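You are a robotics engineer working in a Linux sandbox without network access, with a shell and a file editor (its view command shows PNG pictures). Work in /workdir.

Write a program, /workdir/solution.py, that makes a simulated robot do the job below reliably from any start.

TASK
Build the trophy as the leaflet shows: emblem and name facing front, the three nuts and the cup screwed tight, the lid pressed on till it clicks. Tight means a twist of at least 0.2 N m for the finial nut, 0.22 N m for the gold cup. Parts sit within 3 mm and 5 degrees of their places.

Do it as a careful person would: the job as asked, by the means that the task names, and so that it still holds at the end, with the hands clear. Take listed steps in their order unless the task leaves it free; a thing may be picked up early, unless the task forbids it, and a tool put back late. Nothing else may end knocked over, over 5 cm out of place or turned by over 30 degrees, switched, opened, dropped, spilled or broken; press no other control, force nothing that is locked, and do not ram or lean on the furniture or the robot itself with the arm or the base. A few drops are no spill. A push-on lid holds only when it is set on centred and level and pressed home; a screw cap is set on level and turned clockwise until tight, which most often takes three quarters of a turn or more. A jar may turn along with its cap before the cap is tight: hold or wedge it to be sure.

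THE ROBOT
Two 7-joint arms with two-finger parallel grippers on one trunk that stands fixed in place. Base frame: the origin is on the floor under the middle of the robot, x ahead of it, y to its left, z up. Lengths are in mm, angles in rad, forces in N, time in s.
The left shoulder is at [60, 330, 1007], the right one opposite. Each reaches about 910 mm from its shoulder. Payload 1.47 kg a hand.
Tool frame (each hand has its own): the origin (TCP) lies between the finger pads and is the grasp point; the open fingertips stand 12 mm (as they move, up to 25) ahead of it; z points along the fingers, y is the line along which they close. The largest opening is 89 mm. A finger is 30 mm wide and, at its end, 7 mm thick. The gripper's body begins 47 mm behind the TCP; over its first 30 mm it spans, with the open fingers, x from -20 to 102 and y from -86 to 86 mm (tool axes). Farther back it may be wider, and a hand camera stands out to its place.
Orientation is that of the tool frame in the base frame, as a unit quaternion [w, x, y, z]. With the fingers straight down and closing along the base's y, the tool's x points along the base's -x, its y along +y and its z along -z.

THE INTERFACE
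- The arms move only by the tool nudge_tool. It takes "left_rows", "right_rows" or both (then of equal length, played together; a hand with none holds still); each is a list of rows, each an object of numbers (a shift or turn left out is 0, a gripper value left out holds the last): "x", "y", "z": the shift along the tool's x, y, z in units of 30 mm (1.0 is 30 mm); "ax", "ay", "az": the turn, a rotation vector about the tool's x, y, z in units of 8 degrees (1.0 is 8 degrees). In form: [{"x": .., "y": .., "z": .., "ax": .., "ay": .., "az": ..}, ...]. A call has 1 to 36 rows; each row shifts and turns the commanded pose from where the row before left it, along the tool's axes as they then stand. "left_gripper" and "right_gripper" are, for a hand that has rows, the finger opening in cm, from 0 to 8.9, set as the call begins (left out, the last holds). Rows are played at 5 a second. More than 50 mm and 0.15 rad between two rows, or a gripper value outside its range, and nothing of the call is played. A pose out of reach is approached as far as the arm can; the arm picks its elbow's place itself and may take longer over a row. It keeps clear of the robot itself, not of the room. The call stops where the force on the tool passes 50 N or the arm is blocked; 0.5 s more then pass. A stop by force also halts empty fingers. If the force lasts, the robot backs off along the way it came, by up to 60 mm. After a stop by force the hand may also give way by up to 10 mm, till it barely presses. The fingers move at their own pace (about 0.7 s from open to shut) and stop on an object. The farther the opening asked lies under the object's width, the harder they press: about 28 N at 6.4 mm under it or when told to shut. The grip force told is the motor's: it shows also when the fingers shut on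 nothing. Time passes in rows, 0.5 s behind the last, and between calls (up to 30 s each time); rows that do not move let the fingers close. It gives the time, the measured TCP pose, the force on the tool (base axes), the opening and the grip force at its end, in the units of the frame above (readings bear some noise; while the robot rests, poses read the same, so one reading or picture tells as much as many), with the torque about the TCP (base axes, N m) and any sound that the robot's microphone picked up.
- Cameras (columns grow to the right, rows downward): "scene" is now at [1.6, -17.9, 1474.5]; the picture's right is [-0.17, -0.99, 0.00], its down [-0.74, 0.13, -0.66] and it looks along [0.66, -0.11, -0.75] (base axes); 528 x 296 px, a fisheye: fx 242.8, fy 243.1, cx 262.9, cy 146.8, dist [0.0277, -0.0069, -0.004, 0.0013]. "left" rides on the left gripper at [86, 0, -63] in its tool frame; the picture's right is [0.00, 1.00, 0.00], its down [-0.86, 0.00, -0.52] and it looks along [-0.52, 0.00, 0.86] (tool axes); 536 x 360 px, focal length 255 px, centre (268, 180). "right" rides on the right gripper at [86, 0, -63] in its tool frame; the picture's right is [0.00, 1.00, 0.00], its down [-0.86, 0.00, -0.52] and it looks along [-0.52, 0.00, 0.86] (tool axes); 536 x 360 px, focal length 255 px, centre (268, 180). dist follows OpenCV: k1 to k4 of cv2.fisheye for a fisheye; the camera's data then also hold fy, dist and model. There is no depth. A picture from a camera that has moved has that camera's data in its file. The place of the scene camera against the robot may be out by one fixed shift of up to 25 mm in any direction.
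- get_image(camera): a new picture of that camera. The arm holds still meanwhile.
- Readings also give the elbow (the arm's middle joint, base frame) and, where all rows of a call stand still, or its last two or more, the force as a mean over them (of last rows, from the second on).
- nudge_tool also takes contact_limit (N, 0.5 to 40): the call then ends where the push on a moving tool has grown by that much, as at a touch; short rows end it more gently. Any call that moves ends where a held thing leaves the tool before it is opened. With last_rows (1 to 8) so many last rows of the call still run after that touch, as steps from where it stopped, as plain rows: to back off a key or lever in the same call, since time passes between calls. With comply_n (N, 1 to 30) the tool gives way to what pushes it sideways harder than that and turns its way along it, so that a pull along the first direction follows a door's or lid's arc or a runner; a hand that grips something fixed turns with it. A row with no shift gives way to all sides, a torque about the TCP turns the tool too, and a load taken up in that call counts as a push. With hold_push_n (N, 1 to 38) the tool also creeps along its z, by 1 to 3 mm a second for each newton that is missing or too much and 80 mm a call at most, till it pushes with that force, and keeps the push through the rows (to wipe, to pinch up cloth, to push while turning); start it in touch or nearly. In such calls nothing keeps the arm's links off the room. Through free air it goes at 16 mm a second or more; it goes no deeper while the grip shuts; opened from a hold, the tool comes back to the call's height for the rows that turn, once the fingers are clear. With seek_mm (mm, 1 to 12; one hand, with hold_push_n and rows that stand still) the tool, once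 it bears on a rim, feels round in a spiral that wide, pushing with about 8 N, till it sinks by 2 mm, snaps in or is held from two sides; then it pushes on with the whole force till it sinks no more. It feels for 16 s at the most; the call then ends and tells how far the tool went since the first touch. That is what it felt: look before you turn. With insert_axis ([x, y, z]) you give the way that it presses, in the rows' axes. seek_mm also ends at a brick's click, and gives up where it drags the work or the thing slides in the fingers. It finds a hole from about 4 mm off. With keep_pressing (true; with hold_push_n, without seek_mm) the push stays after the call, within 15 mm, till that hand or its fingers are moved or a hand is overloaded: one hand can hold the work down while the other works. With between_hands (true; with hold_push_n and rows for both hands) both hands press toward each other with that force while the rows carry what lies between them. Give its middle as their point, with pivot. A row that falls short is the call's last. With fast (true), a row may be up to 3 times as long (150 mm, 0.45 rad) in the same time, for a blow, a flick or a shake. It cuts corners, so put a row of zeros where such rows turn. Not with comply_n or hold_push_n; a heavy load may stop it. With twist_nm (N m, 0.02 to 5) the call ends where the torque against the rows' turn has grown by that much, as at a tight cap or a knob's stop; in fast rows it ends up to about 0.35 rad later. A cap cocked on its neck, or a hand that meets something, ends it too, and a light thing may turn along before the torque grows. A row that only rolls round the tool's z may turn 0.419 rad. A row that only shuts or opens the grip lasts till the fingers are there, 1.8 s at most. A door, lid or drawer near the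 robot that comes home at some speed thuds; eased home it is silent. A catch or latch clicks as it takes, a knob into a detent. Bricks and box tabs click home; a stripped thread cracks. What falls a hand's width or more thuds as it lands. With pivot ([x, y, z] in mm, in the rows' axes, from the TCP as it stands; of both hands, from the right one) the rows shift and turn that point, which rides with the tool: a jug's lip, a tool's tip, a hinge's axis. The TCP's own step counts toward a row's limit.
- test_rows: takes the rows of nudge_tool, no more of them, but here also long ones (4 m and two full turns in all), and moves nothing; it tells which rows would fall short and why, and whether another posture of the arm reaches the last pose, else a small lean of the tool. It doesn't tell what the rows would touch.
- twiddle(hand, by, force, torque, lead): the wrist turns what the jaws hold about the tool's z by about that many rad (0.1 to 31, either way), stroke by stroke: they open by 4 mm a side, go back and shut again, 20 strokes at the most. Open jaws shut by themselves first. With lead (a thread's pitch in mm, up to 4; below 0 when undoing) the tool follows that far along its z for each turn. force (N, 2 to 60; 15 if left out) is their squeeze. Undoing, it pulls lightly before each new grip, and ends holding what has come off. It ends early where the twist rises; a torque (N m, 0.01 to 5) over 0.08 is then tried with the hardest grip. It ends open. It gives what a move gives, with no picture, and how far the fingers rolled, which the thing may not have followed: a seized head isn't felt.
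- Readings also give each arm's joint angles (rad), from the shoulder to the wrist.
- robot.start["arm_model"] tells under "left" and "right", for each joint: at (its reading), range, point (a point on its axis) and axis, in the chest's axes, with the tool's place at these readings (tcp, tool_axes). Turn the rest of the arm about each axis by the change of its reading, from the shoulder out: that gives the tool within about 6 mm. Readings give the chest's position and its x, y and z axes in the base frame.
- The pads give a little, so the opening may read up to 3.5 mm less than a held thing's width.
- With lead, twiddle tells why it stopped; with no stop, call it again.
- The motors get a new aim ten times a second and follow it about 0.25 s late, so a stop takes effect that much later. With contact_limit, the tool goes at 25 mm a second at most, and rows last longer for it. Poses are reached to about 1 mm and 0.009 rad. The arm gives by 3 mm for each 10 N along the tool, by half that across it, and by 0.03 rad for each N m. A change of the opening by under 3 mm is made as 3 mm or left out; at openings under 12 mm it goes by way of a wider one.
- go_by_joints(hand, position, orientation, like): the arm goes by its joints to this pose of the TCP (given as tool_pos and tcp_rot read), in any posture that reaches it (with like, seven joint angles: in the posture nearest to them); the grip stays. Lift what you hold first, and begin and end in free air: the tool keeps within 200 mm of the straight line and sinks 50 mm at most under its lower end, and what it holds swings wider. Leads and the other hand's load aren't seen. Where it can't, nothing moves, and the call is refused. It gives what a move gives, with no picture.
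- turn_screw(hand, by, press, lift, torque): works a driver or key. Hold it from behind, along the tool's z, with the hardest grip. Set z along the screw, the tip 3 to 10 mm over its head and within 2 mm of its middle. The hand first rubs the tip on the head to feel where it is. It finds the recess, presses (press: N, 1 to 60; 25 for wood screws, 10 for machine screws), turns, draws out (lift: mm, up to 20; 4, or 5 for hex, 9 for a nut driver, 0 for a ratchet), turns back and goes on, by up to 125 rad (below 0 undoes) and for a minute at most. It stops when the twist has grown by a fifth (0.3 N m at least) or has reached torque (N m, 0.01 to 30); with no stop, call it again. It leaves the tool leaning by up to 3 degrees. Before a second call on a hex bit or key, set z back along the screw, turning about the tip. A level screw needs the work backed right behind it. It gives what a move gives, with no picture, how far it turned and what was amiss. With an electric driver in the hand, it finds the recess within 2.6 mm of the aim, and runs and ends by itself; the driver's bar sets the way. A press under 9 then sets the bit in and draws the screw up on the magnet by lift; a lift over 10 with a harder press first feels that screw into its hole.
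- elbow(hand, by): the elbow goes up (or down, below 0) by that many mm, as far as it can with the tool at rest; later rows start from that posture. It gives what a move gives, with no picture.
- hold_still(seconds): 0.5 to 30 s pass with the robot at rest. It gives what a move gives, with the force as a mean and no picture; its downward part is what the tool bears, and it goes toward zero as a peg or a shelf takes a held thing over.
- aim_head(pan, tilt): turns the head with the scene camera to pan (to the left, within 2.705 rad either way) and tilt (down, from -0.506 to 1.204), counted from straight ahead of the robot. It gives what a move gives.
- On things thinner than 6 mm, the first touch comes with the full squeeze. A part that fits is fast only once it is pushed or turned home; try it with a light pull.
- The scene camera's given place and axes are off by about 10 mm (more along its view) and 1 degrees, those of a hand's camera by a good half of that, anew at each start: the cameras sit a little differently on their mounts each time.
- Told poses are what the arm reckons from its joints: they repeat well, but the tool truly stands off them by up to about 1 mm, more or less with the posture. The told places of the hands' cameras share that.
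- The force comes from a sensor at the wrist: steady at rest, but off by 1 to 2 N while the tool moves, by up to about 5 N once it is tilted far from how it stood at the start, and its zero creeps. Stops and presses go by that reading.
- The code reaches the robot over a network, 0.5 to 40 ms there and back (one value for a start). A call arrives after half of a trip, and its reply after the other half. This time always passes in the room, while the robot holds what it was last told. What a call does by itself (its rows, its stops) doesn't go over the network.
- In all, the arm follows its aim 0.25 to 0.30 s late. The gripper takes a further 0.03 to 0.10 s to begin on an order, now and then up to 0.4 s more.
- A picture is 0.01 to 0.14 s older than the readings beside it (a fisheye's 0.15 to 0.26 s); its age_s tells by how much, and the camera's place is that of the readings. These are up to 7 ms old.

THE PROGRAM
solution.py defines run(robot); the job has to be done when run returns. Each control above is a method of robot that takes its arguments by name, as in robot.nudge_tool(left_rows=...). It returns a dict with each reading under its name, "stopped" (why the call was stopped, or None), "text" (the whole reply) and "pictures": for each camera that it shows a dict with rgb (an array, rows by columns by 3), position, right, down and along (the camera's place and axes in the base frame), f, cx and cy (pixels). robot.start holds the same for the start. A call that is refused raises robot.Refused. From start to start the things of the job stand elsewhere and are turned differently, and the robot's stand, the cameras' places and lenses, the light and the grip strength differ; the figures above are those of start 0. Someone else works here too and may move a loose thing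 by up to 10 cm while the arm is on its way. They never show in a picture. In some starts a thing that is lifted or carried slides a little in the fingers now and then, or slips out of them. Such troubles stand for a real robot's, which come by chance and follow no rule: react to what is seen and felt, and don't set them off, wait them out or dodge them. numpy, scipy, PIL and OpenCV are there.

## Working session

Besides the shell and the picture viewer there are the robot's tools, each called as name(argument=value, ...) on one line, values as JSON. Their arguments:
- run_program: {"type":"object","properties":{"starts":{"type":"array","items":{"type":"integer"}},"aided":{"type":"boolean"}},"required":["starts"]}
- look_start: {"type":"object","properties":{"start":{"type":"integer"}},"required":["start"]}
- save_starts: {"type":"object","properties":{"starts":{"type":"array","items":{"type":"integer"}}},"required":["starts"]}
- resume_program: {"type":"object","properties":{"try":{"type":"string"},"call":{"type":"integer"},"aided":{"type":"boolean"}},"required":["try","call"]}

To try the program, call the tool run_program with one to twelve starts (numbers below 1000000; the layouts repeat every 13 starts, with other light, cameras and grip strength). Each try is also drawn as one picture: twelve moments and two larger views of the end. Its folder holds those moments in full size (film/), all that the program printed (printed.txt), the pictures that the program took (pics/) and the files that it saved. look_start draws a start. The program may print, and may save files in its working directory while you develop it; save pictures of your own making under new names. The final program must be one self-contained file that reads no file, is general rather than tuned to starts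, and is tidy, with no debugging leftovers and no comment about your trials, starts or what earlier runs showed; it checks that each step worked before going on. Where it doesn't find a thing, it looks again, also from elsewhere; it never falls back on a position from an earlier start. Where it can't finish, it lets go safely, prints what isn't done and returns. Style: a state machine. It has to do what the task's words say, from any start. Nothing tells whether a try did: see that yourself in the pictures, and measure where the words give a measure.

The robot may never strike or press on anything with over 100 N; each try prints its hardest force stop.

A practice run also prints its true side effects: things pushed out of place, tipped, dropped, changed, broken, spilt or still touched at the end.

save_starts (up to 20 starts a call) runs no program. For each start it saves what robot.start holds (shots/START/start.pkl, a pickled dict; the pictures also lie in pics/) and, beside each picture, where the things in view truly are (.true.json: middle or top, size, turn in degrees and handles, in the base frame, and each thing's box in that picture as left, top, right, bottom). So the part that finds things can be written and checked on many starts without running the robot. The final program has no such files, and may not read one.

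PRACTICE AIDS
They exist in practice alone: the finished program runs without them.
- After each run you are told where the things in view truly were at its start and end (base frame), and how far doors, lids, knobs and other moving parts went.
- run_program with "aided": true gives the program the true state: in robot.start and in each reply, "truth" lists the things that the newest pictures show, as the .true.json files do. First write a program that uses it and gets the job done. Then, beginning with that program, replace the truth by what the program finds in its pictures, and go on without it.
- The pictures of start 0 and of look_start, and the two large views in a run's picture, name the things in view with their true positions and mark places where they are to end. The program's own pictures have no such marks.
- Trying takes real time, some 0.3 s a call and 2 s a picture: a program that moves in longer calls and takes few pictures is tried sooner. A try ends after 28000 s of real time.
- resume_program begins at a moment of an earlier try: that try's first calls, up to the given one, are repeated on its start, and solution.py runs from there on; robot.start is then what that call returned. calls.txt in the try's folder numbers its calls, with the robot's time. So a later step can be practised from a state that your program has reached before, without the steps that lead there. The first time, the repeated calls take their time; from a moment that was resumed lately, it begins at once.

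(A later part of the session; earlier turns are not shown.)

View /workdir/my/scenes.png

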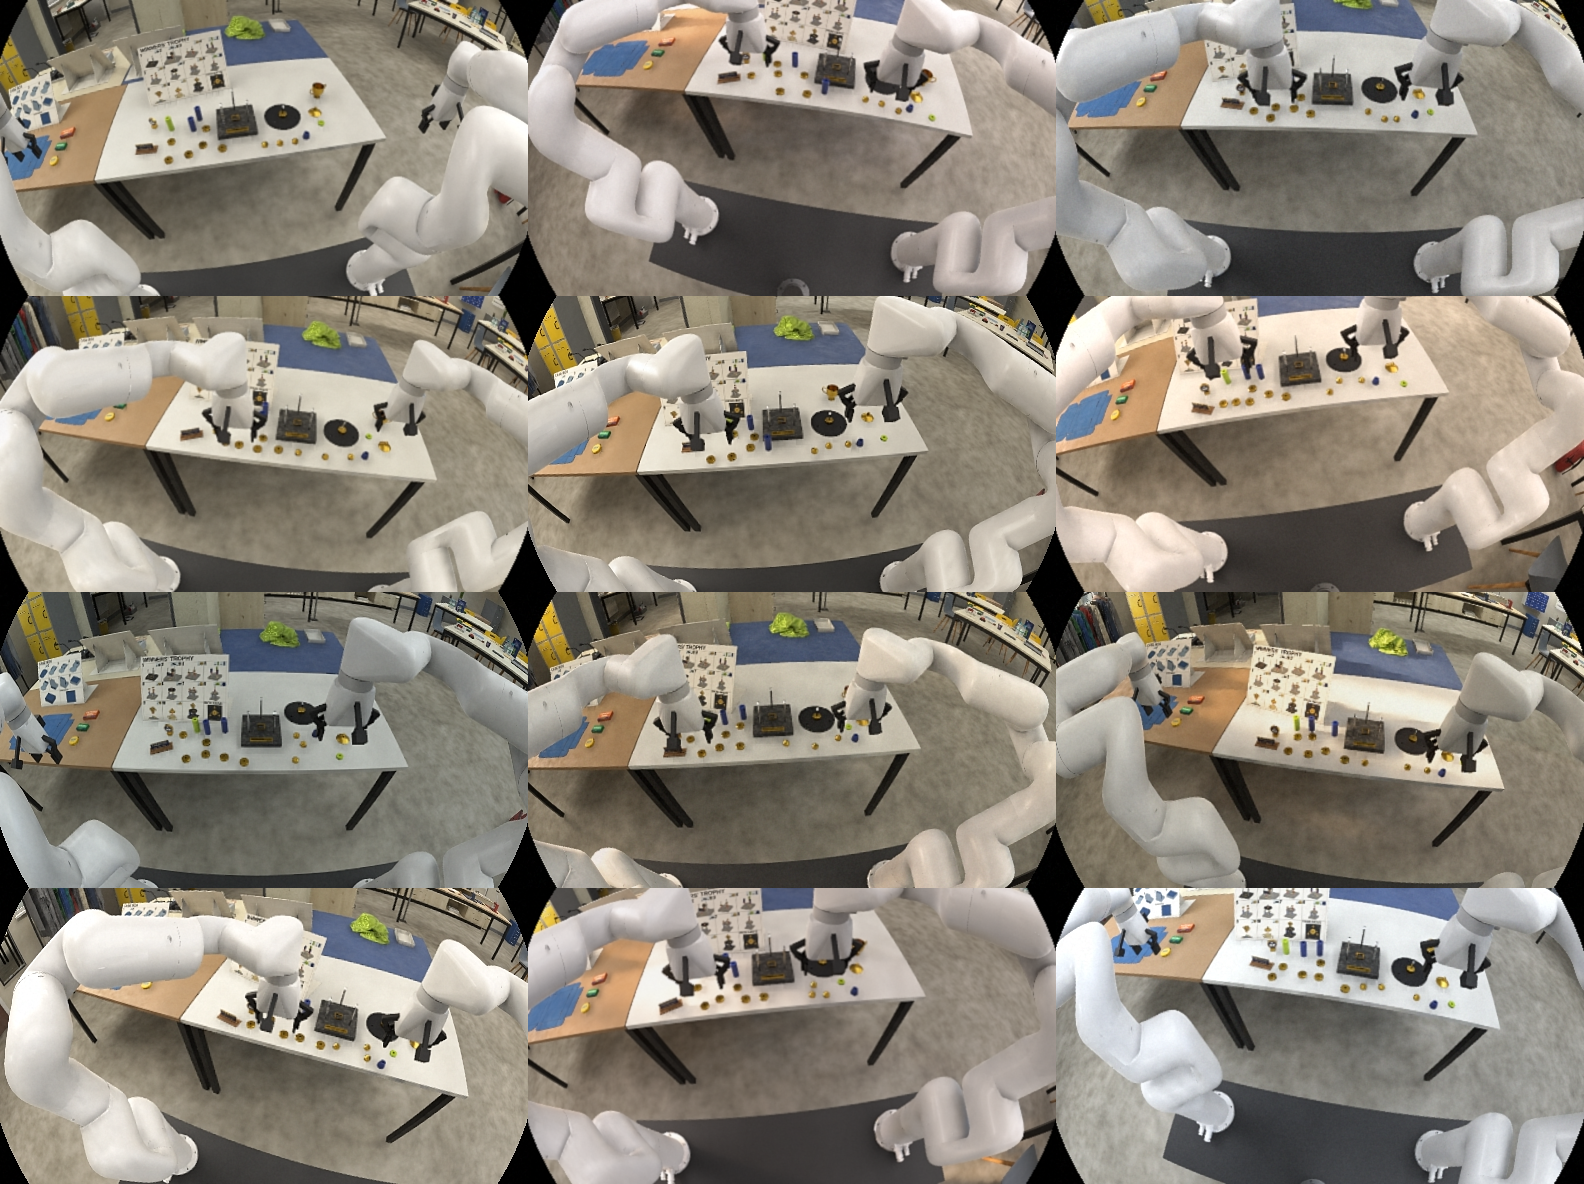

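```bash
cd /workdir; cat > my/lib0.py <<'EOF'
import numpy as np, cv2, math, pickle
from scipy.spatial.transform import Rotation as Rot
DOWN = np.diag([-1., 1., -1.])
def Rz(a): return Rot.from_euler('z', a, degrees=True).as_matrix()
def Ry(a): return Rot.from_euler('y', a, degrees=True).as_matrix()
def Rx(a): return Rot.from_euler('x', a, degrees=True).as_matrix()
def ori(yaw=0, pitch=0): return Rz(yaw) @ Ry(-pitch) @ DOWN
def q2R(q): return Rot.from_quat([q[1], q[2], q[3], q[0]]).as_matrix()
def R2q(R):
    q = Rot.from_matrix(R).as_quat(); return [float(q[3]), float(q[0]), float(q[1]), float(q[2])]
class B:
    def __init__(s, robot):
        s.r = robot; s.last = robot.start; s.log = []
    def pose(s, h):
        return np.array(s.last[h + '_tool_pos'], float), q2R(s.last[h + '_tcp_rot'])
    def rows(s, h, p, R, step=40, rot=0.13):
        p0, R0 = s.pose(h); p = np.array(p, float)
        w = Rot.from_matrix(R0.T @ R).as_rotvec()
        n = max(1, math.ceil(max(np.linalg.norm(p - p0) / step, np.linalg.norm(w) / rot)))
        out = []
        for i in range(n):
            Ri = R0 @ Rot.from_rotvec(w * i / n).as_matrix()
            d = Ri.T @ (p - p0) / n / 30; a = w / n / math.radians(8)
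            out.append(dict(x=float(d[0]), y=float(d[1]), z=float(d[2]), ax=float(a[0]), ay=float(a[1]), az=float(a[2])))
        return out
    def call(s, name, **kw):
        r = getattr(s.r, name)(**kw)
        if 'left_tool_pos' in r: s.last = r
        return r
    def move(s, h, p, R, step=40, grip=None, **kw):
        a = {h + '_rows': s.rows(h, p, R, step)}
        if grip is not None: a[h + '_gripper'] = grip / 10
        r = s.call('nudge_tool', **a, **kw)
        q, Q = s.pose(h)
        print('move', h, np.round(p, 1), 'err', np.round(q - p, 1), np.round(np.degrees(Rot.from_matrix(Q @ R.T).as_rotvec()), 2), 'F', r[h + '_force'], 'w', r[h+'_width'], r['stopped'], 't', r['t'], list(r.get('pictures', {})))
        return r
    def pic(s, cam, name):
        r = s.r.get_image(camera=cam)
        p = r['pictures'][cam]
        pickle.dump((p, r.get('truth'), {k: v for k, v in s.last.items() if k != 'pictures'}), open(name + '.pkl', 'wb'))
        return r
EOF
cat my/lib0.py > solution.py; cat >> solution.py <<'EOF'
def run(robot):
    b = B(robot)
    r = b.move('left', [560, 300, 1050], ori(0, 0))
    print(r['text']); print(r.keys())
    r = b.pic('left', 'a0'); print(r['text']); print(r.keys())
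    b.move('left', [700, 270, 1000], ori(0, 30))
    b.pic('left', 'a1')
    b.move('left', [800, 270, 980], ori(0, 35))
    b.pic('left', 'a2')
    b.move('right', [560, -250, 1000], ori(0, 0))
    b.pic('right', 'a3')
    b.move('right', [600, -50, 1000], ori(0, 0))
    b.pic('right', 'a4')
    print(robot.start.get('truth'))
EOF
```

```text
(no output)
```

run_program(starts=[0], aided=true)

```text
start 0: the program ran to its end; ended at 13 s after 10 calls; force stops 0; side effects: none; picture: runs/003_start0/film.png
truly, at the start (base frame, mm): gold ring middle [610.0, 43.0, 746.0], turned -80.0 degrees; gold ring middle [735.0, 105.0, 746.0], turned -94.0 degrees; blue column middle [805.0, 133.0, 775.0], turned -73.0 degrees; gold ring middle [643.0, 120.0, 746.0], turned -88.0 degrees; gold ring middle [604.0, 177.0, 746.0], turned -105.0 degrees; blue column middle [742.0, 160.0, 775.0], turned -92.0 degrees; gold ring middle [590.0, 259.0, 746.0], turned -96.0 degrees; gold ring middle [687.0, 255.0, 746.0], turned -69.0 degrees; green column middle [768.0, 261.0, 775.0], turned -88.0 degrees; emblem medallion middle [800.0, 346.0, 768.0], turned -120.0 degrees; name plate middle [665.0, 365.0, 763.0], turned -94.0 degrees; trophy deck middle [747.0, -228.0, 774.0], turned -83.0 degrees; cup stem middle [612.0, -295.0, 753.0], turned -101.0 degrees; finial nut middle [596.0, -123.0, 753.0], turned -65.0 degrees; finial nut middle [594.0, -182.0, 753.0], turned -85.0 degrees; finial nut middle [592.0, -243.0, 753.0], turned -113.0 degrees
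truly, at the end (base frame, mm): gold ring middle [610.0, 43.0, 746.0], turned -80.0 degrees; gold ring middle [735.0, 105.0, 746.0], turned -94.0 degrees; blue column middle [805.0, 133.0, 775.0], turned -73.0 degrees; gold ring middle [643.0, 120.0, 746.0], turned -88.0 degrees; gold ring middle [604.0, 177.0, 746.0], turned -105.0 degrees; blue column middle [742.0, 160.0, 775.0], turned -92.0 degrees; gold ring middle [590.0, 259.0, 746.0], turned -96.0 degrees; gold ring middle [687.0, 255.0, 746.0], turned -69.0 degrees; green column middle [768.0, 261.0, 775.0], turned -88.0 degrees; emblem medallion middle [800.0, 346.0, 768.0], turned -120.0 degrees; trophy deck middle [747.0, -228.0, 774.0], turned -83.0 degrees; cup stem middle [612.0, -295.0, 753.0], turned -101.0 degrees; green collar middle [675.0, -383.0, 745.0], turned -90.0 degrees; finial nut middle [596.0, -123.0, 753.0], turned -65.0 degrees; finial nut middle [594.0, -182.0, 753.0], turned -85.0 degrees; finial nut middle [592.0, -243.0, 753.0], turned -113.0 degrees
0.1] w 88.9 None t 7.1 []
move right [ 560 -250 1000] err [-1.  -1.4  0.9] [ 0.    0.   -0.11] F [0.1, 0.1, -0.3] w 88.9 None t 10.8 []
move right [ 600  -50 1000] err [ 0.   0.6 -1. ] [-0.34  0.23  0.23] F [-0.4, 0.5, -0.1] w 88.9 None t 12.8 []
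[{'name': 'gold ring', 'centre': [610.0, 43.0, 746.0], 'size': [36.0, 34.0, 12.0], 'yaw': -80.0, 'tilt': 0, 'foot_top_z': [740.0, 752.0]}, {'name': 'gold ring', 'centre': [735.0, 105.0, 746.0], 'size': [36.0, 34.0, 12.0], 'yaw': -94.0, 'tilt': 0, 'foot_top_z': [740.0, 752.0]}, {'name': 'blue column', 'centre': [805.0, 133.0, 775.0], 'size': [27.0, 26.0, 70.0], 'yaw': -73.0, 'tilt': 0, 'foot_top_z': [740.0, 810.0]}, {'name': 'gold ring', 'centre': [643.0, 120.0, 746.0], 'size': [36.0, 34.0, 12.0], 'yaw': -88.0, 'tilt': 0, 'foot_top_z': [740.0, 752.0]}, {'name': 'gold ring', 'centre': [604.0, 177.0, 746.0], 'size': [36.0, 34.0, 12.0], 'yaw': -105.0, 'tilt': 0, 'foot_top_z': [740.0, 752.0]}, {'name': 'blue column', 'centre': [742.0, 160.0, 775.0], 'size': [27.0, 26.0, 70.0], 'yaw': -92.0, 'tilt': 0, 'foot_top_z': [740.0, 810.0]}, {'name': 'gold ring', 'centre': [590.0, 259.0, 746.0], 'size': [36.0, 34.0, 12.0], 'yaw': -96.0, 'tilt': 0, 'foot_top_z': [740.0, 752.0]}, {'name': 'gold ring', 'centre': [687.0, 255.0, 746.0], 'size': [36.0, 34.0, 12.0], 'yaw': -69.0, 'tilt': 0, 'foot_top_z': [740.0, 752.0]}, {'name': 'green column', 'centre': [768.0, 261.0, 775.0], 'size': [27.0, 26.0, 70.0], 'yaw': -88.0, 'tilt': 0, 'foot_top_z': [740.0, 810.0]}, {'name': 'emblem medallion', 'centre': [800.0, 346.0, 768.0], 'size': [42.0, 22.0, 57.0], 'yaw': -120.0, 'tilt': 0, 'foot_top_z': [740.0, 797.0]}, {'name': 'name plate', 'centre': [665.0, 365.0, 763.0], 'size': [80.0, 4.0, 34.0], 'yaw': -94.0, 'tilt': 0, 'foot_top_z': [746.0, 780.0]}, {'name': 'trophy deck', 'centre': [747.0, -228.0, 774.0], 'size': [160.0, 160.0, 68.0], 'yaw': -83.0, 'tilt': 0, 'foot_top_z': [740.0, 808.0]}, {'name': 'cup stem', 'centre': [612.0, -295.0, 753.0], 'size': [31.0, 29.0, 26.0], 'yaw': -101.0, 'tilt': 0, 'foot_top_z':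 [740.0, 766.0]}, {'name': 'finial nut', 'centre': [596.0, -123.0, 753.0], 'size': [26.0, 26.0, 26.0], 'yaw': -65.0, 'tilt': 0, 'foot_top_z': [740.0, 766.0]}, {'name': 'finial nut', 'centre': [594.0, -182.0, 753.0], 'size': [26.0, 26.0, 26.0], 'yaw': -85.0, 'tilt': 0, 'foot_top_z': [740.0, 766.0]}, {'name': 'finial nut', 'centre': [592.0, -243.0, 753.0], 'size': [26.0, 26.0, 26.0], 'yaw': -113.0, 'tilt': 0, 'foot_top_z': [740.0, 766.0]}]
```

```bash
cd /workdir; ls -R runs/003_start0 | head -60; cut -c1-600 runs/003_start0/printed.txt; cat runs/003_start0/calls.txt
```

```text
runs/003_start0:
a0.pkl
a1.pkl
a2.pkl
a3.pkl
a4.pkl
calls.txt
film
film.png
pics
printed.txt
solution.py

runs/003_start0/film:
00_0s.png
01_0s.png
02_6s.png
03_6s.png
04_6s.png
05_6s.png
06_11s.png
07_11s.png
08_11s.png
09_11s.png
10_13s.png
11_13s.png

runs/003_start0/pics:
000_left.json
000_left.png
000_right.json
000_right.png
000_scene.json
000_scene.png
002_left.json
002_left.png
005_left.json
005_left.png
007_left.json
007_left.png
010_right.json
010_right.png
012_right.json
012_right.png
move left [ 560  300 1050] err [-1.1  1.   0.1] [0.23 0.   0.23] F [0.1, 1.1, 0.2] w 88.9 None t 3.9 []
t: 3.9
left_tool_pos: [558.9, 301.0, 1050.1]
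left_tcp_rot: [0.0, -0.002, 1.0, 0.002]
left_force: [0.1, 1.1, 0.2]
left_moment: [-0.14, 0.02, 0.01]
left_width: 88.9
left_gripper_force: 0.1
left_joint angles: [1.258, 0.845, -1.785, 1.658, 0.822, 1.67, 2.623]
left_elbow: [173.9, 144.1, 1210.0]
right_tool_pos: [347.2, -609.1, 1010.8]
right_tcp_rot: [0.0, 0.001, 1.0, 0.0]
right_force: [-0.1, 0.2, 0.2]
right_moment: [-0.02, -0.01, 0.0]
right_width: 88.9
right_gripper_force: 0.1
right_joint angles: [-0.929, -0.26, 0.141, 2.182, 0.038, 1.216, 2.339]
right_elbow: [51.1, -306.0, 1304.2]
left joints allow a turn about the tool's z of: [6.109, -0.524]
chest position: [-0.0, 0.1, 1007.1]
chest axes: [[1.0, -0.0001, 0.0001], [0.0001, 1.0, -0.0001], [-0.0001, 0.0001, 1.0]]
head pan, tilt: [-0.171, 0.843]
dict_keys(['stopped', 'text', 't', 'left_tool_pos', 'left_tcp_rot', 'left_force', 'left_moment', 'left_width', 'left_gripper_force', 'left_joint angles', 'left_elbow', 'right_tool_pos', 'right_tcp_rot', 'right_force', 'right_moment', 'right_width', 'right_gripper_force', 'right_joint angles', 'right_elbow', "left joints allow a turn about the tool's z of", 'chest position', 'chest axes', 'head pan, tilt', 'truth', 'pictures'])
taken
dict_keys(['stopped', 'text', 'taken', 'truth', 'pictures'])
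move left [ 700  270 1000] err [ 0.2 -2.1 -0.2] [-0.35  0.2  -0.45] F [-0.1, -0.2, 0.3] w 88.9 None t 5.6 []
move left [800 270 980] err [-0.1  0.7  0.1] [ 0.   -0.02  0.  ] F [0.2, -0.5, 0.1] w 88.9 None t 7.1 []
move right [ 560 -250 1000] err [-1.  -1.4  0.9] [ 0.    0.   -0.11] F [0.1, 0.1, -0.3] w 88.9 None t 10.8 []
move right [ 600  -50 1000] err [ 0.   0.6 -1. ] [-0.34  0.23  0.23] F [-0.4, 0.5, -0.1] w 88.9 None t 12.8 []
[{'name': 'gold ring', 'centre': [610.0, 43.0, 746.0], 'size': [36.0, 34.0, 12.0], 'yaw': -80.0, 'tilt': 0, 'foot_top_z': [740.0, 752.0]}, {'name': 'gold ring', 'centre': [735.0, 105.0, 746.0], 'size': [36.0, 34.0, 12.0], 'yaw': -94.0, 'tilt': 0, 'foot_top_z': [740.0, 752.0]}, {'name': 'blue column', 'centre': [805.0, 133.0, 775.0], 'size': [27.0, 26.0, 70.0], 'yaw': -73.0, 'tilt': 0, 'foot_top_z': [740.0, 810.0]}, {'name': 'gold ring', 'centre': [643.0, 120.0, 746.0], 'size': [36.0, 34.0, 12.0], 'yaw': -88.0, 'tilt': 0, 'foot_top_z': [740.0, 752.0]}, {'name': 'gold ring', 'centre': [604.0, 17
1 3.9 s nudge_tool
2 4.0 s get_image
3 5.6 s nudge_tool
4 5.7 s get_image
5 7.1 s nudge_tool
6 7.1 s get_image
7 10.8 s nudge_tool
8 10.8 s get_image
9 12.8 s nudge_tool
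10 12.8 s get_image
```

```bash
cd /workdir; cat > my/show.py <<'EOF'
import sys, cv2, numpy as np
# usage: show.py out scale cols files...   (hand pictures are turned upright)
out, sc, cols = sys.argv[1], float(sys.argv[2]), int(sys.argv[3])
ims = []
for f in sys.argv[4:]:
    im = cv2.imread(f)
    if im.shape[:2] == (360, 536): im = im[::-1, ::-1]
    im = cv2.resize(im, (int(536*sc), int(360*sc)), interpolation=cv2.INTER_CUBIC)
    cv2.putText(im, f.split('/')[-1], (4, 14), 0, 0.5, (0, 0, 255), 1)
    ims.append(im)
while len(ims) % cols: ims.append(ims[0]*0)
cv2.imwrite(out, np.vstack([np.hstack(ims[i:i+cols]) for i in range(0, len(ims), cols)]))
EOF
python3 my/show.py my/v.png 1.8 2 runs/003_start0/pics/{005_left,007_left,010_right,012_right}.png
```

```text
(no output)
```

View /workdir/my/v.png

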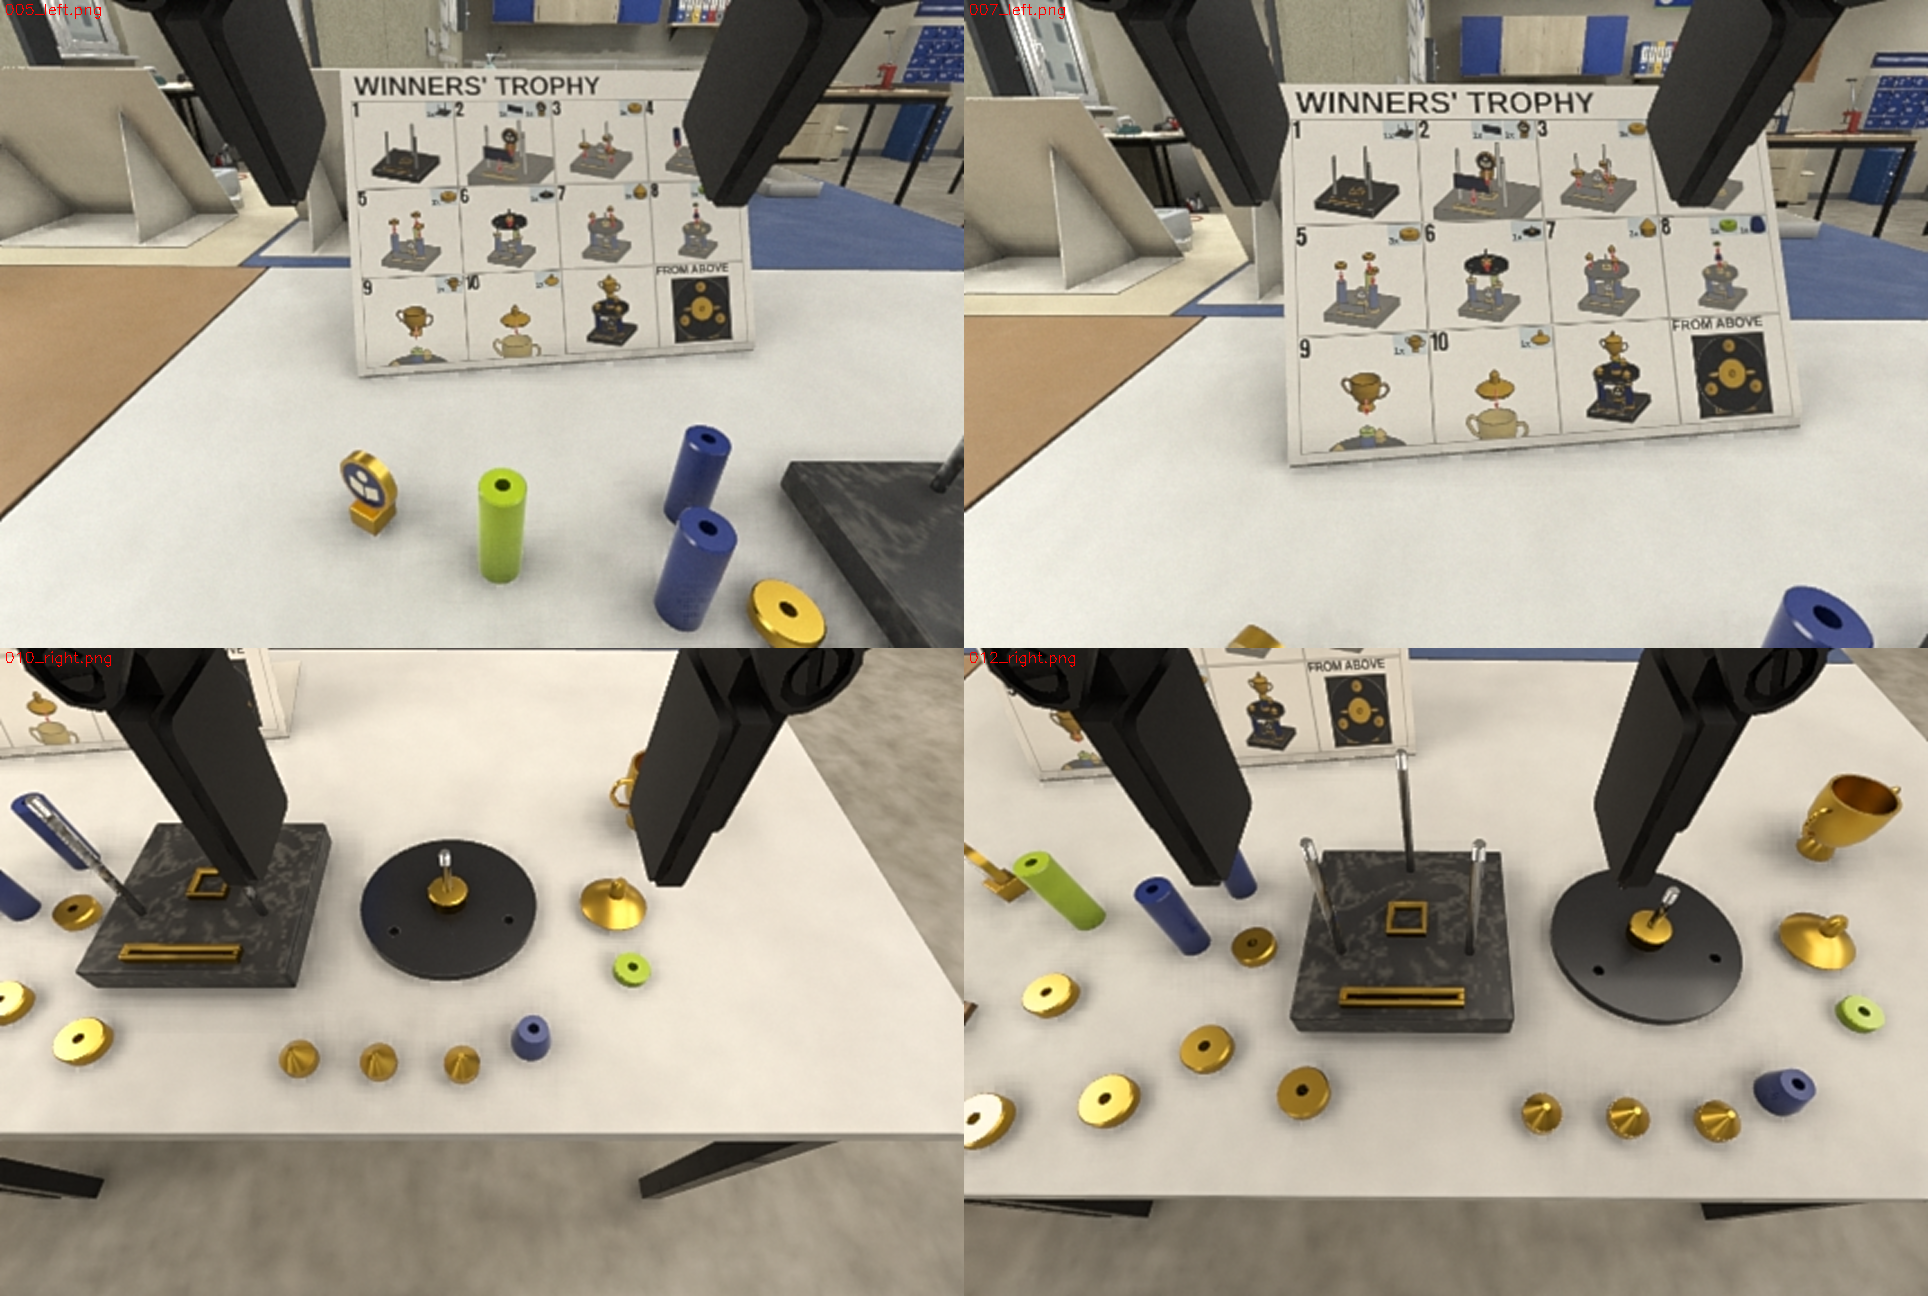

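```bash
cd /workdir; cat > my/geo.py <<'EOF'
import numpy as np, pickle
def ray(c,u,v):
    d=np.array(c['along'])+np.array(c['right'])*(u-c['cx'])/c['f']+np.array(c['down'])*(v-c['cy'])/c['f']
    return np.array(c['position'],float), d/np.linalg.norm(d)
def onz(c,u,v,z):
    o,d=ray(c,u,v); return o+d*(z-o[2])/d[2]
def tri(rays):
    A=np.zeros((3,3));b=np.zeros(3)
    for o,d in rays:
        M=np.eye(3)-np.outer(d,d);A+=M;b+=M@o
    return np.linalg.solve(A,b)
def proj(c,P):
    q=np.asarray(P,float)-c['position']; z=q@c['along']
    return np.stack([c['cx']+c['f']*(q@c['right'])/z, c['cy']+c['f']*(q@c['down'])/z],-1)
EOF
cd my; python3 -c "
from geo import *
c1=pickle.load(open('../runs/003_start0/a1.pkl','rb'))[0]
c2=pickle.load(open('../runs/003_start0/a2.pkl','rb'))[0]
f=lambda x,y:(536-x/1.8,360-y/1.8)
print(onz(c2,*f(1290-964,466),740),onz(c2,*f(1799-964,425),740))
print(tri([ray(c1,*f(341,70)),ray(c2,*f(1281-964,85))]))
for i in range(5):
    print([t['name'] for t in pickle.load(open(f'../runs/003_start0/a{i}.pkl','rb'))[1]])
print(pickle.load(open(f'../runs/003_start0/a3.pkl','rb'))[1][-5:])
"
```

```text
[970.58082795 391.34498461 740.        ] [1022.83918766  -35.3585583   740.        ]
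[1118.12140708  407.37258119 1009.23106286]
['gold ring', 'gold ring', 'blue column', 'gold ring', 'gold ring', 'blue column', 'gold ring', 'gold ring', 'green column', 'emblem medallion', 'name plate', 'trophy deck', 'cup stem', 'finial nut', 'finial nut', 'finial nut']
['gold ring', 'gold ring', 'blue column', 'gold ring', 'gold ring', 'blue column', 'gold ring', 'gold ring', 'green column', 'emblem medallion', 'name plate', 'trophy deck', 'cup stem', 'finial nut', 'finial nut', 'finial nut']
['gold ring', 'gold ring', 'blue column', 'gold ring', 'gold ring', 'blue column', 'gold ring', 'gold ring', 'green column', 'emblem medallion', 'name plate', 'trophy deck', 'cup stem', 'finial nut', 'finial nut', 'finial nut']
['gold ring', 'gold ring', 'blue column', 'gold ring', 'gold ring', 'blue column', 'gold ring', 'gold ring', 'green column', 'emblem medallion', 'name plate', 'trophy deck', 'cup stem', 'green collar', 'finial nut', 'finial nut']
['gold ring', 'gold ring', 'blue column', 'gold ring', 'gold ring', 'blue column', 'gold ring', 'gold ring', 'green column', 'emblem medallion', 'name plate', 'trophy deck', 'cup stem', 'green collar', 'finial nut', 'finial nut']
[{'name': 'trophy deck', 'centre': [747.0, -228.0, 774.0], 'size': [160.0, 160.0, 68.0], 'yaw': -83.0, 'tilt': 0, 'foot_top_z': [740.0, 808.0]}, {'name': 'cup stem', 'centre': [612.0, -295.0, 753.0], 'size': [31.0, 29.0, 26.0], 'yaw': -101.0, 'tilt': 0, 'foot_top_z': [740.0, 766.0]}, {'name': 'green collar', 'centre': [675.0, -383.0, 745.0], 'size': [30.0, 29.0, 10.0], 'yaw': -90.0, 'tilt': 0, 'foot_top_z': [740.0, 750.0]}, {'name': 'finial nut', 'centre': [596.0, -123.0, 753.0], 'size': [26.0, 26.0, 26.0], 'yaw': -65.0, 'tilt': 0, 'foot_top_z': [740.0, 766.0]}, {'name': 'finial nut', 'centre': [594.0, -182.0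, 753.0], 'size': [26.0, 26.0, 26.0], 'yaw': -85.0, 'tilt': 0, 'foot_top_z': [740.0, 766.0]}]
```

```bash
cd /workdir; cat my/lib0.py > solution.py; cat >> solution.py <<'EOF'
def run(robot):
    b = B(robot)
    b.call('aim_head', pan=-1.8, tilt=0.0)
    b.pic('scene', 's')
    b.move('left', [560, 300, 1050], ori(0, 0))
    b.move('left', [760, 300, 1000], ori(0, 45))
    for i,(p,yaw,pitch) in enumerate([([910,300,985],0,55),([900,160,985],-20,55),([930,300,920],0,55),([915,170,920],-20,55),([890,80,930],-30,55)]):
        b.move('left', p, ori(yaw, pitch))
        b.pic('left', 'l%d'%i)
    b.move('left', [760, 300, 1000], ori(0, 45))
    b.move('left', [560, 400, 1050], ori(0, 0))
    b.move('left', [400, 650, 1050], ori(0, 0))
    b.pic('left', 'lx')
    b.move('right', [560, -250, 1000], ori(0, 0))
    for i,(p,yaw,pitch) in enumerate([([640,-35,930],0,0),([660,-35,900],0,20),([700,-230,860],0,0),([720,-400,850],0,10),([790,-420,850],0,30),([700,-100,950],40,20)]):
        b.move('right', p, ori(yaw, pitch))
        r=b.pic('right', 'r%d'%i)
        print([t for t in r['truth'] if t['name'] not in ('gold ring','blue column','green column','finial nut')])
EOF
```

```text
(no output)
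```

run_program(starts=[0], aided=true)

```text
start 0: the program ran to its end; ended at 38 s after 31 calls; force stops 0; side effects: none; picture: runs/004_start0/film.png
truly, at the start (base frame, mm): gold ring middle [610.0, 43.0, 746.0], turned -80.0 degrees; gold ring middle [735.0, 105.0, 746.0], turned -94.0 degrees; blue column middle [805.0, 133.0, 775.0], turned -73.0 degrees; gold ring middle [643.0, 120.0, 746.0], turned -88.0 degrees; gold ring middle [604.0, 177.0, 746.0], turned -105.0 degrees; blue column middle [742.0, 160.0, 775.0], turned -92.0 degrees; gold ring middle [590.0, 259.0, 746.0], turned -96.0 degrees; gold ring middle [687.0, 255.0, 746.0], turned -69.0 degrees; green column middle [768.0, 261.0, 775.0], turned -88.0 degrees; emblem medallion middle [800.0, 346.0, 768.0], turned -120.0 degrees; name plate middle [665.0, 365.0, 763.0], turned -94.0 degrees; trophy deck middle [747.0, -228.0, 774.0], turned -83.0 degrees; cup stem middle [612.0, -295.0, 753.0], turned -101.0 degrees; finial nut middle [596.0, -123.0, 753.0], turned -65.0 degrees; finial nut middle [594.0, -182.0, 753.0], turned -85.0 degrees; finial nut middle [592.0, -243.0, 753.0], turned -113.0 degrees
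truly, at the end (base frame, mm): gold ring middle [610.0, 43.0, 746.0], turned -80.0 degrees; gold ring middle [735.0, 105.0, 746.0], turned -94.0 degrees; blue column middle [805.0, 133.0, 775.0], turned -73.0 degrees; gold ring middle [643.0, 120.0, 746.0], turned -88.0 degrees; gold ring middle [604.0, 177.0, 746.0], turned -105.0 degrees; blue column middle [742.0, 160.0, 775.0], turned -92.0 degrees; gold ring middle [590.0, 259.0, 746.0], turned -96.0 degrees; gold ring middle [687.0, 255.0, 746.0], turned -69.0 degrees; green column middle [768.0, 261.0, 775.0], turned -88.0 degrees; name plate middle [665.0, 365.0, 763.0], turned -94.0 degrees; trophy deck middle [747.0, -228.0, 774.0], turned -83.0 degrees; trophy base middle [743.0, -25.0, 811.0], turned -90.0 degrees
': -101.0, 'tilt': 0, 'foot_top_z': [740.0, 766.0]}, {'name': 'green collar', 'centre': [675.0, -383.0, 745.0], 'size': [30.0, 29.0, 10.0], 'yaw': -90.0, 'tilt': 0, 'foot_top_z': [740.0, 750.0]}, {'name': 'gold cup', 'centre': [862.0, -428.0, 773.0], 'size': [107.0, 61.0, 66.0], 'yaw': -69.0, 'tilt': 0, 'foot_top_z': [740.0, 806.0]}, {'name': 'cup lid', 'centre': [746.0, -378.0, 758.0], 'size': [60.0, 60.0, 37.0], 'yaw': -119.0, 'tilt': 0, 'foot_top_z': [740.0, 777.0]}]
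move right [ 720 -400  850] err [-1.7 -2.5 -0.5] [-0.21  0.24 -0.25] F [-0.3, 0.0, 0.1] w 88.9 None t 33.5 []
[{'name': 'name plate', 'centre': [665.0, 365.0, 763.0], 'size': [80.0, 4.0, 34.0], 'yaw': -94.0, 'tilt': 0, 'foot_top_z': [746.0, 780.0]}, {'name': 'trophy deck', 'centre': [747.0, -228.0, 774.0], 'size': [160.0, 160.0, 68.0], 'yaw': -83.0, 'tilt': 0, 'foot_top_z': [740.0, 808.0]}, {'name': 'green collar', 'centre': [675.0, -383.0, 745.0], 'size': [30.0, 29.0, 10.0], 'yaw': -90.0, 'tilt': 0, 'foot_top_z': [740.0, 750.0]}, {'name': 'gold cup', 'centre': [862.0, -428.0, 773.0], 'size': [107.0, 61.0, 66.0], 'yaw': -69.0, 'tilt': 0, 'foot_top_z': [740.0, 806.0]}, {'name': 'cup lid', 'centre': [746.0, -378.0, 758.0], 'size': [60.0, 60.0, 37.0], 'yaw': -119.0, 'tilt': 0, 'foot_top_z': [740.0, 777.0]}]
move right [ 790 -420  850] err [ 0.4  0.6 -0.4] [0.11 0.2  0.03] F [-0.4, -0.1, 0.2] w 88.9 None t 34.8 []
[{'name': 'name plate', 'centre': [665.0, 365.0, 763.0], 'size': [80.0, 4.0, 34.0], 'yaw': -94.0, 'tilt': 0, 'foot_top_z': [746.0, 780.0]}, {'name': 'trophy deck', 'centre': [747.0, -228.0, 774.0], 'size': [160.0, 160.0, 68.0], 'yaw': -83.0, 'tilt': 0, 'foot_top_z': [740.0, 808.0]}, {'name': 'gold cup', 'centre': [862.0, -428.0, 773.0], 'size': [107.0, 61.0, 66.0], 'yaw': -69.0, 'tilt': 0, 'foot_top_z': [740.0, 806.0]}, {'name': 'cup lid', 'centre': [746.0, -378.0, 758.0], 'size': [60.0, 60.0, 37.0], 'yaw': -119.0, 'tilt': 0, 'foot_top_z': [740.0, 777.0]}]
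move right [ 700 -100  950] err [ 0.5 -1.1  0.2] [ 0.14 -0.54 -0.01] F [0.1, 0.2, -0.1] w 88.9 None t 38.0 []
[{'name': 'name plate', 'centre': [665.0, 365.0, 763.0], 'size': [80.0, 4.0, 34.0], 'yaw': -94.0, 'tilt': 0, 'foot_top_z': [746.0, 780.0]}, {'name': 'trophy deck', 'centre': [747.0, -228.0, 774.0], 'size': [160.0, 160.0, 68.0], 'yaw': -83.0, 'tilt': 0, 'foot_top_z': [740.0, 808.0]}, {'name': 'trophy base', 'centre': [743.0, -25.0, 811.0], 'size': [164.0, 172.0, 142.0], 'yaw': -90.0, 'tilt': 0, 'foot_top_z': [740.0, 881.0]}]
```

```bash
cd /workdir; grep ^move runs/004_start0/printed.txt; ls runs/004_start0/pics/*.png; python3 my/show.py my/v.png 1.8 2 $(ls runs/004_start0/pics/*_left.png | sed -n 2,5p); python3 my/show.py my/v2.png 1.6 2 $(ls runs/004_start0/pics/*_right.png | sed -n 2,7p)
```

```text
move left [ 560  300 1050] err [-0.8 -0.4  0.7] [0.23 0.   0.11] F [0.2, 0.2, 0.0] w 88.9 None t 6.1 []
move left [ 760  300 1000] err [ 0.1 -0.1 -0.5] [-0.27 -0.03 -0.24] F [0.0, -0.2, -0.3] w 88.9 None t 8.1 []
move left [910 300 985] err [-0.4  0.9  0.5] [0.2  0.08 0.11] F [0.2, -0.1, 0.7] w 88.9 None t 9.6 []
move left [900 160 985] err [ 0.8 -0.1  0.7] [-0.44 -0.19  0.32] F [0.6, 0.0, 0.1] w 88.9 None t 11.0 []
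move left [930 300 920] err [-0.1  0.9 -1. ] [ 0.31 -0.03 -0.35] F [-0.5, 0.3, 0.2] w 88.9 None t 12.6 []
move left [915 170 920] err [ 0.3 -1.2  3. ] [ 0.02 -0.27  0.18] F [0.0, 0.1, 0.4] w 88.9 None t 13.9 []
move left [890  80 930] err [ 0.7 -0.1 -1.2] [-0.09  0.2   0.15] F [-0.1, 0.0, 0.4] w 88.9 None t 15.3 []
move left [ 760  300 1000] err [0.5 0.7 0.5] [-0.42 -0.03 -0.18] F [0.4, 0.2, 0.2] w 88.9 None t 17.4 []
move left [ 560  400 1050] err [ 0.5 -0.5  1.7] [0.34 0.11 0.11] F [0.2, -0.8, 0.0] w 88.9 None t 19.4 []
move left [ 400  650 1050] err [ 0.8  0.2 -0.8] [ 0.    0.23 -0.34] F [0.3, -0.1, 0.0] w 88.9 None t 21.5 []
move right [ 560 -250 1000] err [-0.1 -1.9  1. ] [ 0.    0.   -0.11] F [0.0, 0.0, -0.3] w 88.9 None t 25.2 []
move right [640 -35 930] err [ -6.2 -10.    3.6] [-0.34 -0.11  0.23] F [0.4, 0.4, -0.1] w 88.9 None t 28.1 []
move right [660 -35 900] err [ 0.1  0.  -1. ] [0.43 0.3  0.19] F [-0.2, 0.3, -0.1] w 88.9 None t 30.0 []
move right [ 700 -230  860] err [-0.1  2.   1.5] [-0.11 -0.34  0.11] F [0.3, 0.6, 0.5] w 88.9 None t 31.8 []
move right [ 720 -400  850] err [-1.7 -2.5 -0.5] [-0.21  0.24 -0.25] F [-0.3, 0.0, 0.1] w 88.9 None t 33.5 []
move right [ 790 -420  850] err [ 0.4  0.6 -0.4] [0.11 0.2  0.03] F [-0.4, -0.1, 0.2] w 88.9 None t 34.8 []
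move right [ 700 -100  950] err [ 0.5 -1.1  0.2] [ 0.14 -0.54 -0.01] F [0.1, 0.2, -0.1] w 88.9 None t 38.0 []
runs/004_start0/pics/000_left.png
runs/004_start0/pics/000_right.png
runs/004_start0/pics/000_scene.png
runs/004_start0/pics/002_scene.png
runs/004_start0/pics/007_left.png
runs/004_start0/pics/009_left.png
runs/004_start0/pics/011_left.png
runs/004_start0/pics/014_left.png
runs/004_start0/pics/016_left.png
runs/004_start0/pics/021_left.png
runs/004_start0/pics/025_right.png
runs/004_start0/pics/027_right.png
runs/004_start0/pics/030_right.png
runs/004_start0/pics/032_right.png
runs/004_start0/pics/034_right.png
runs/004_start0/pics/037_right.png
```

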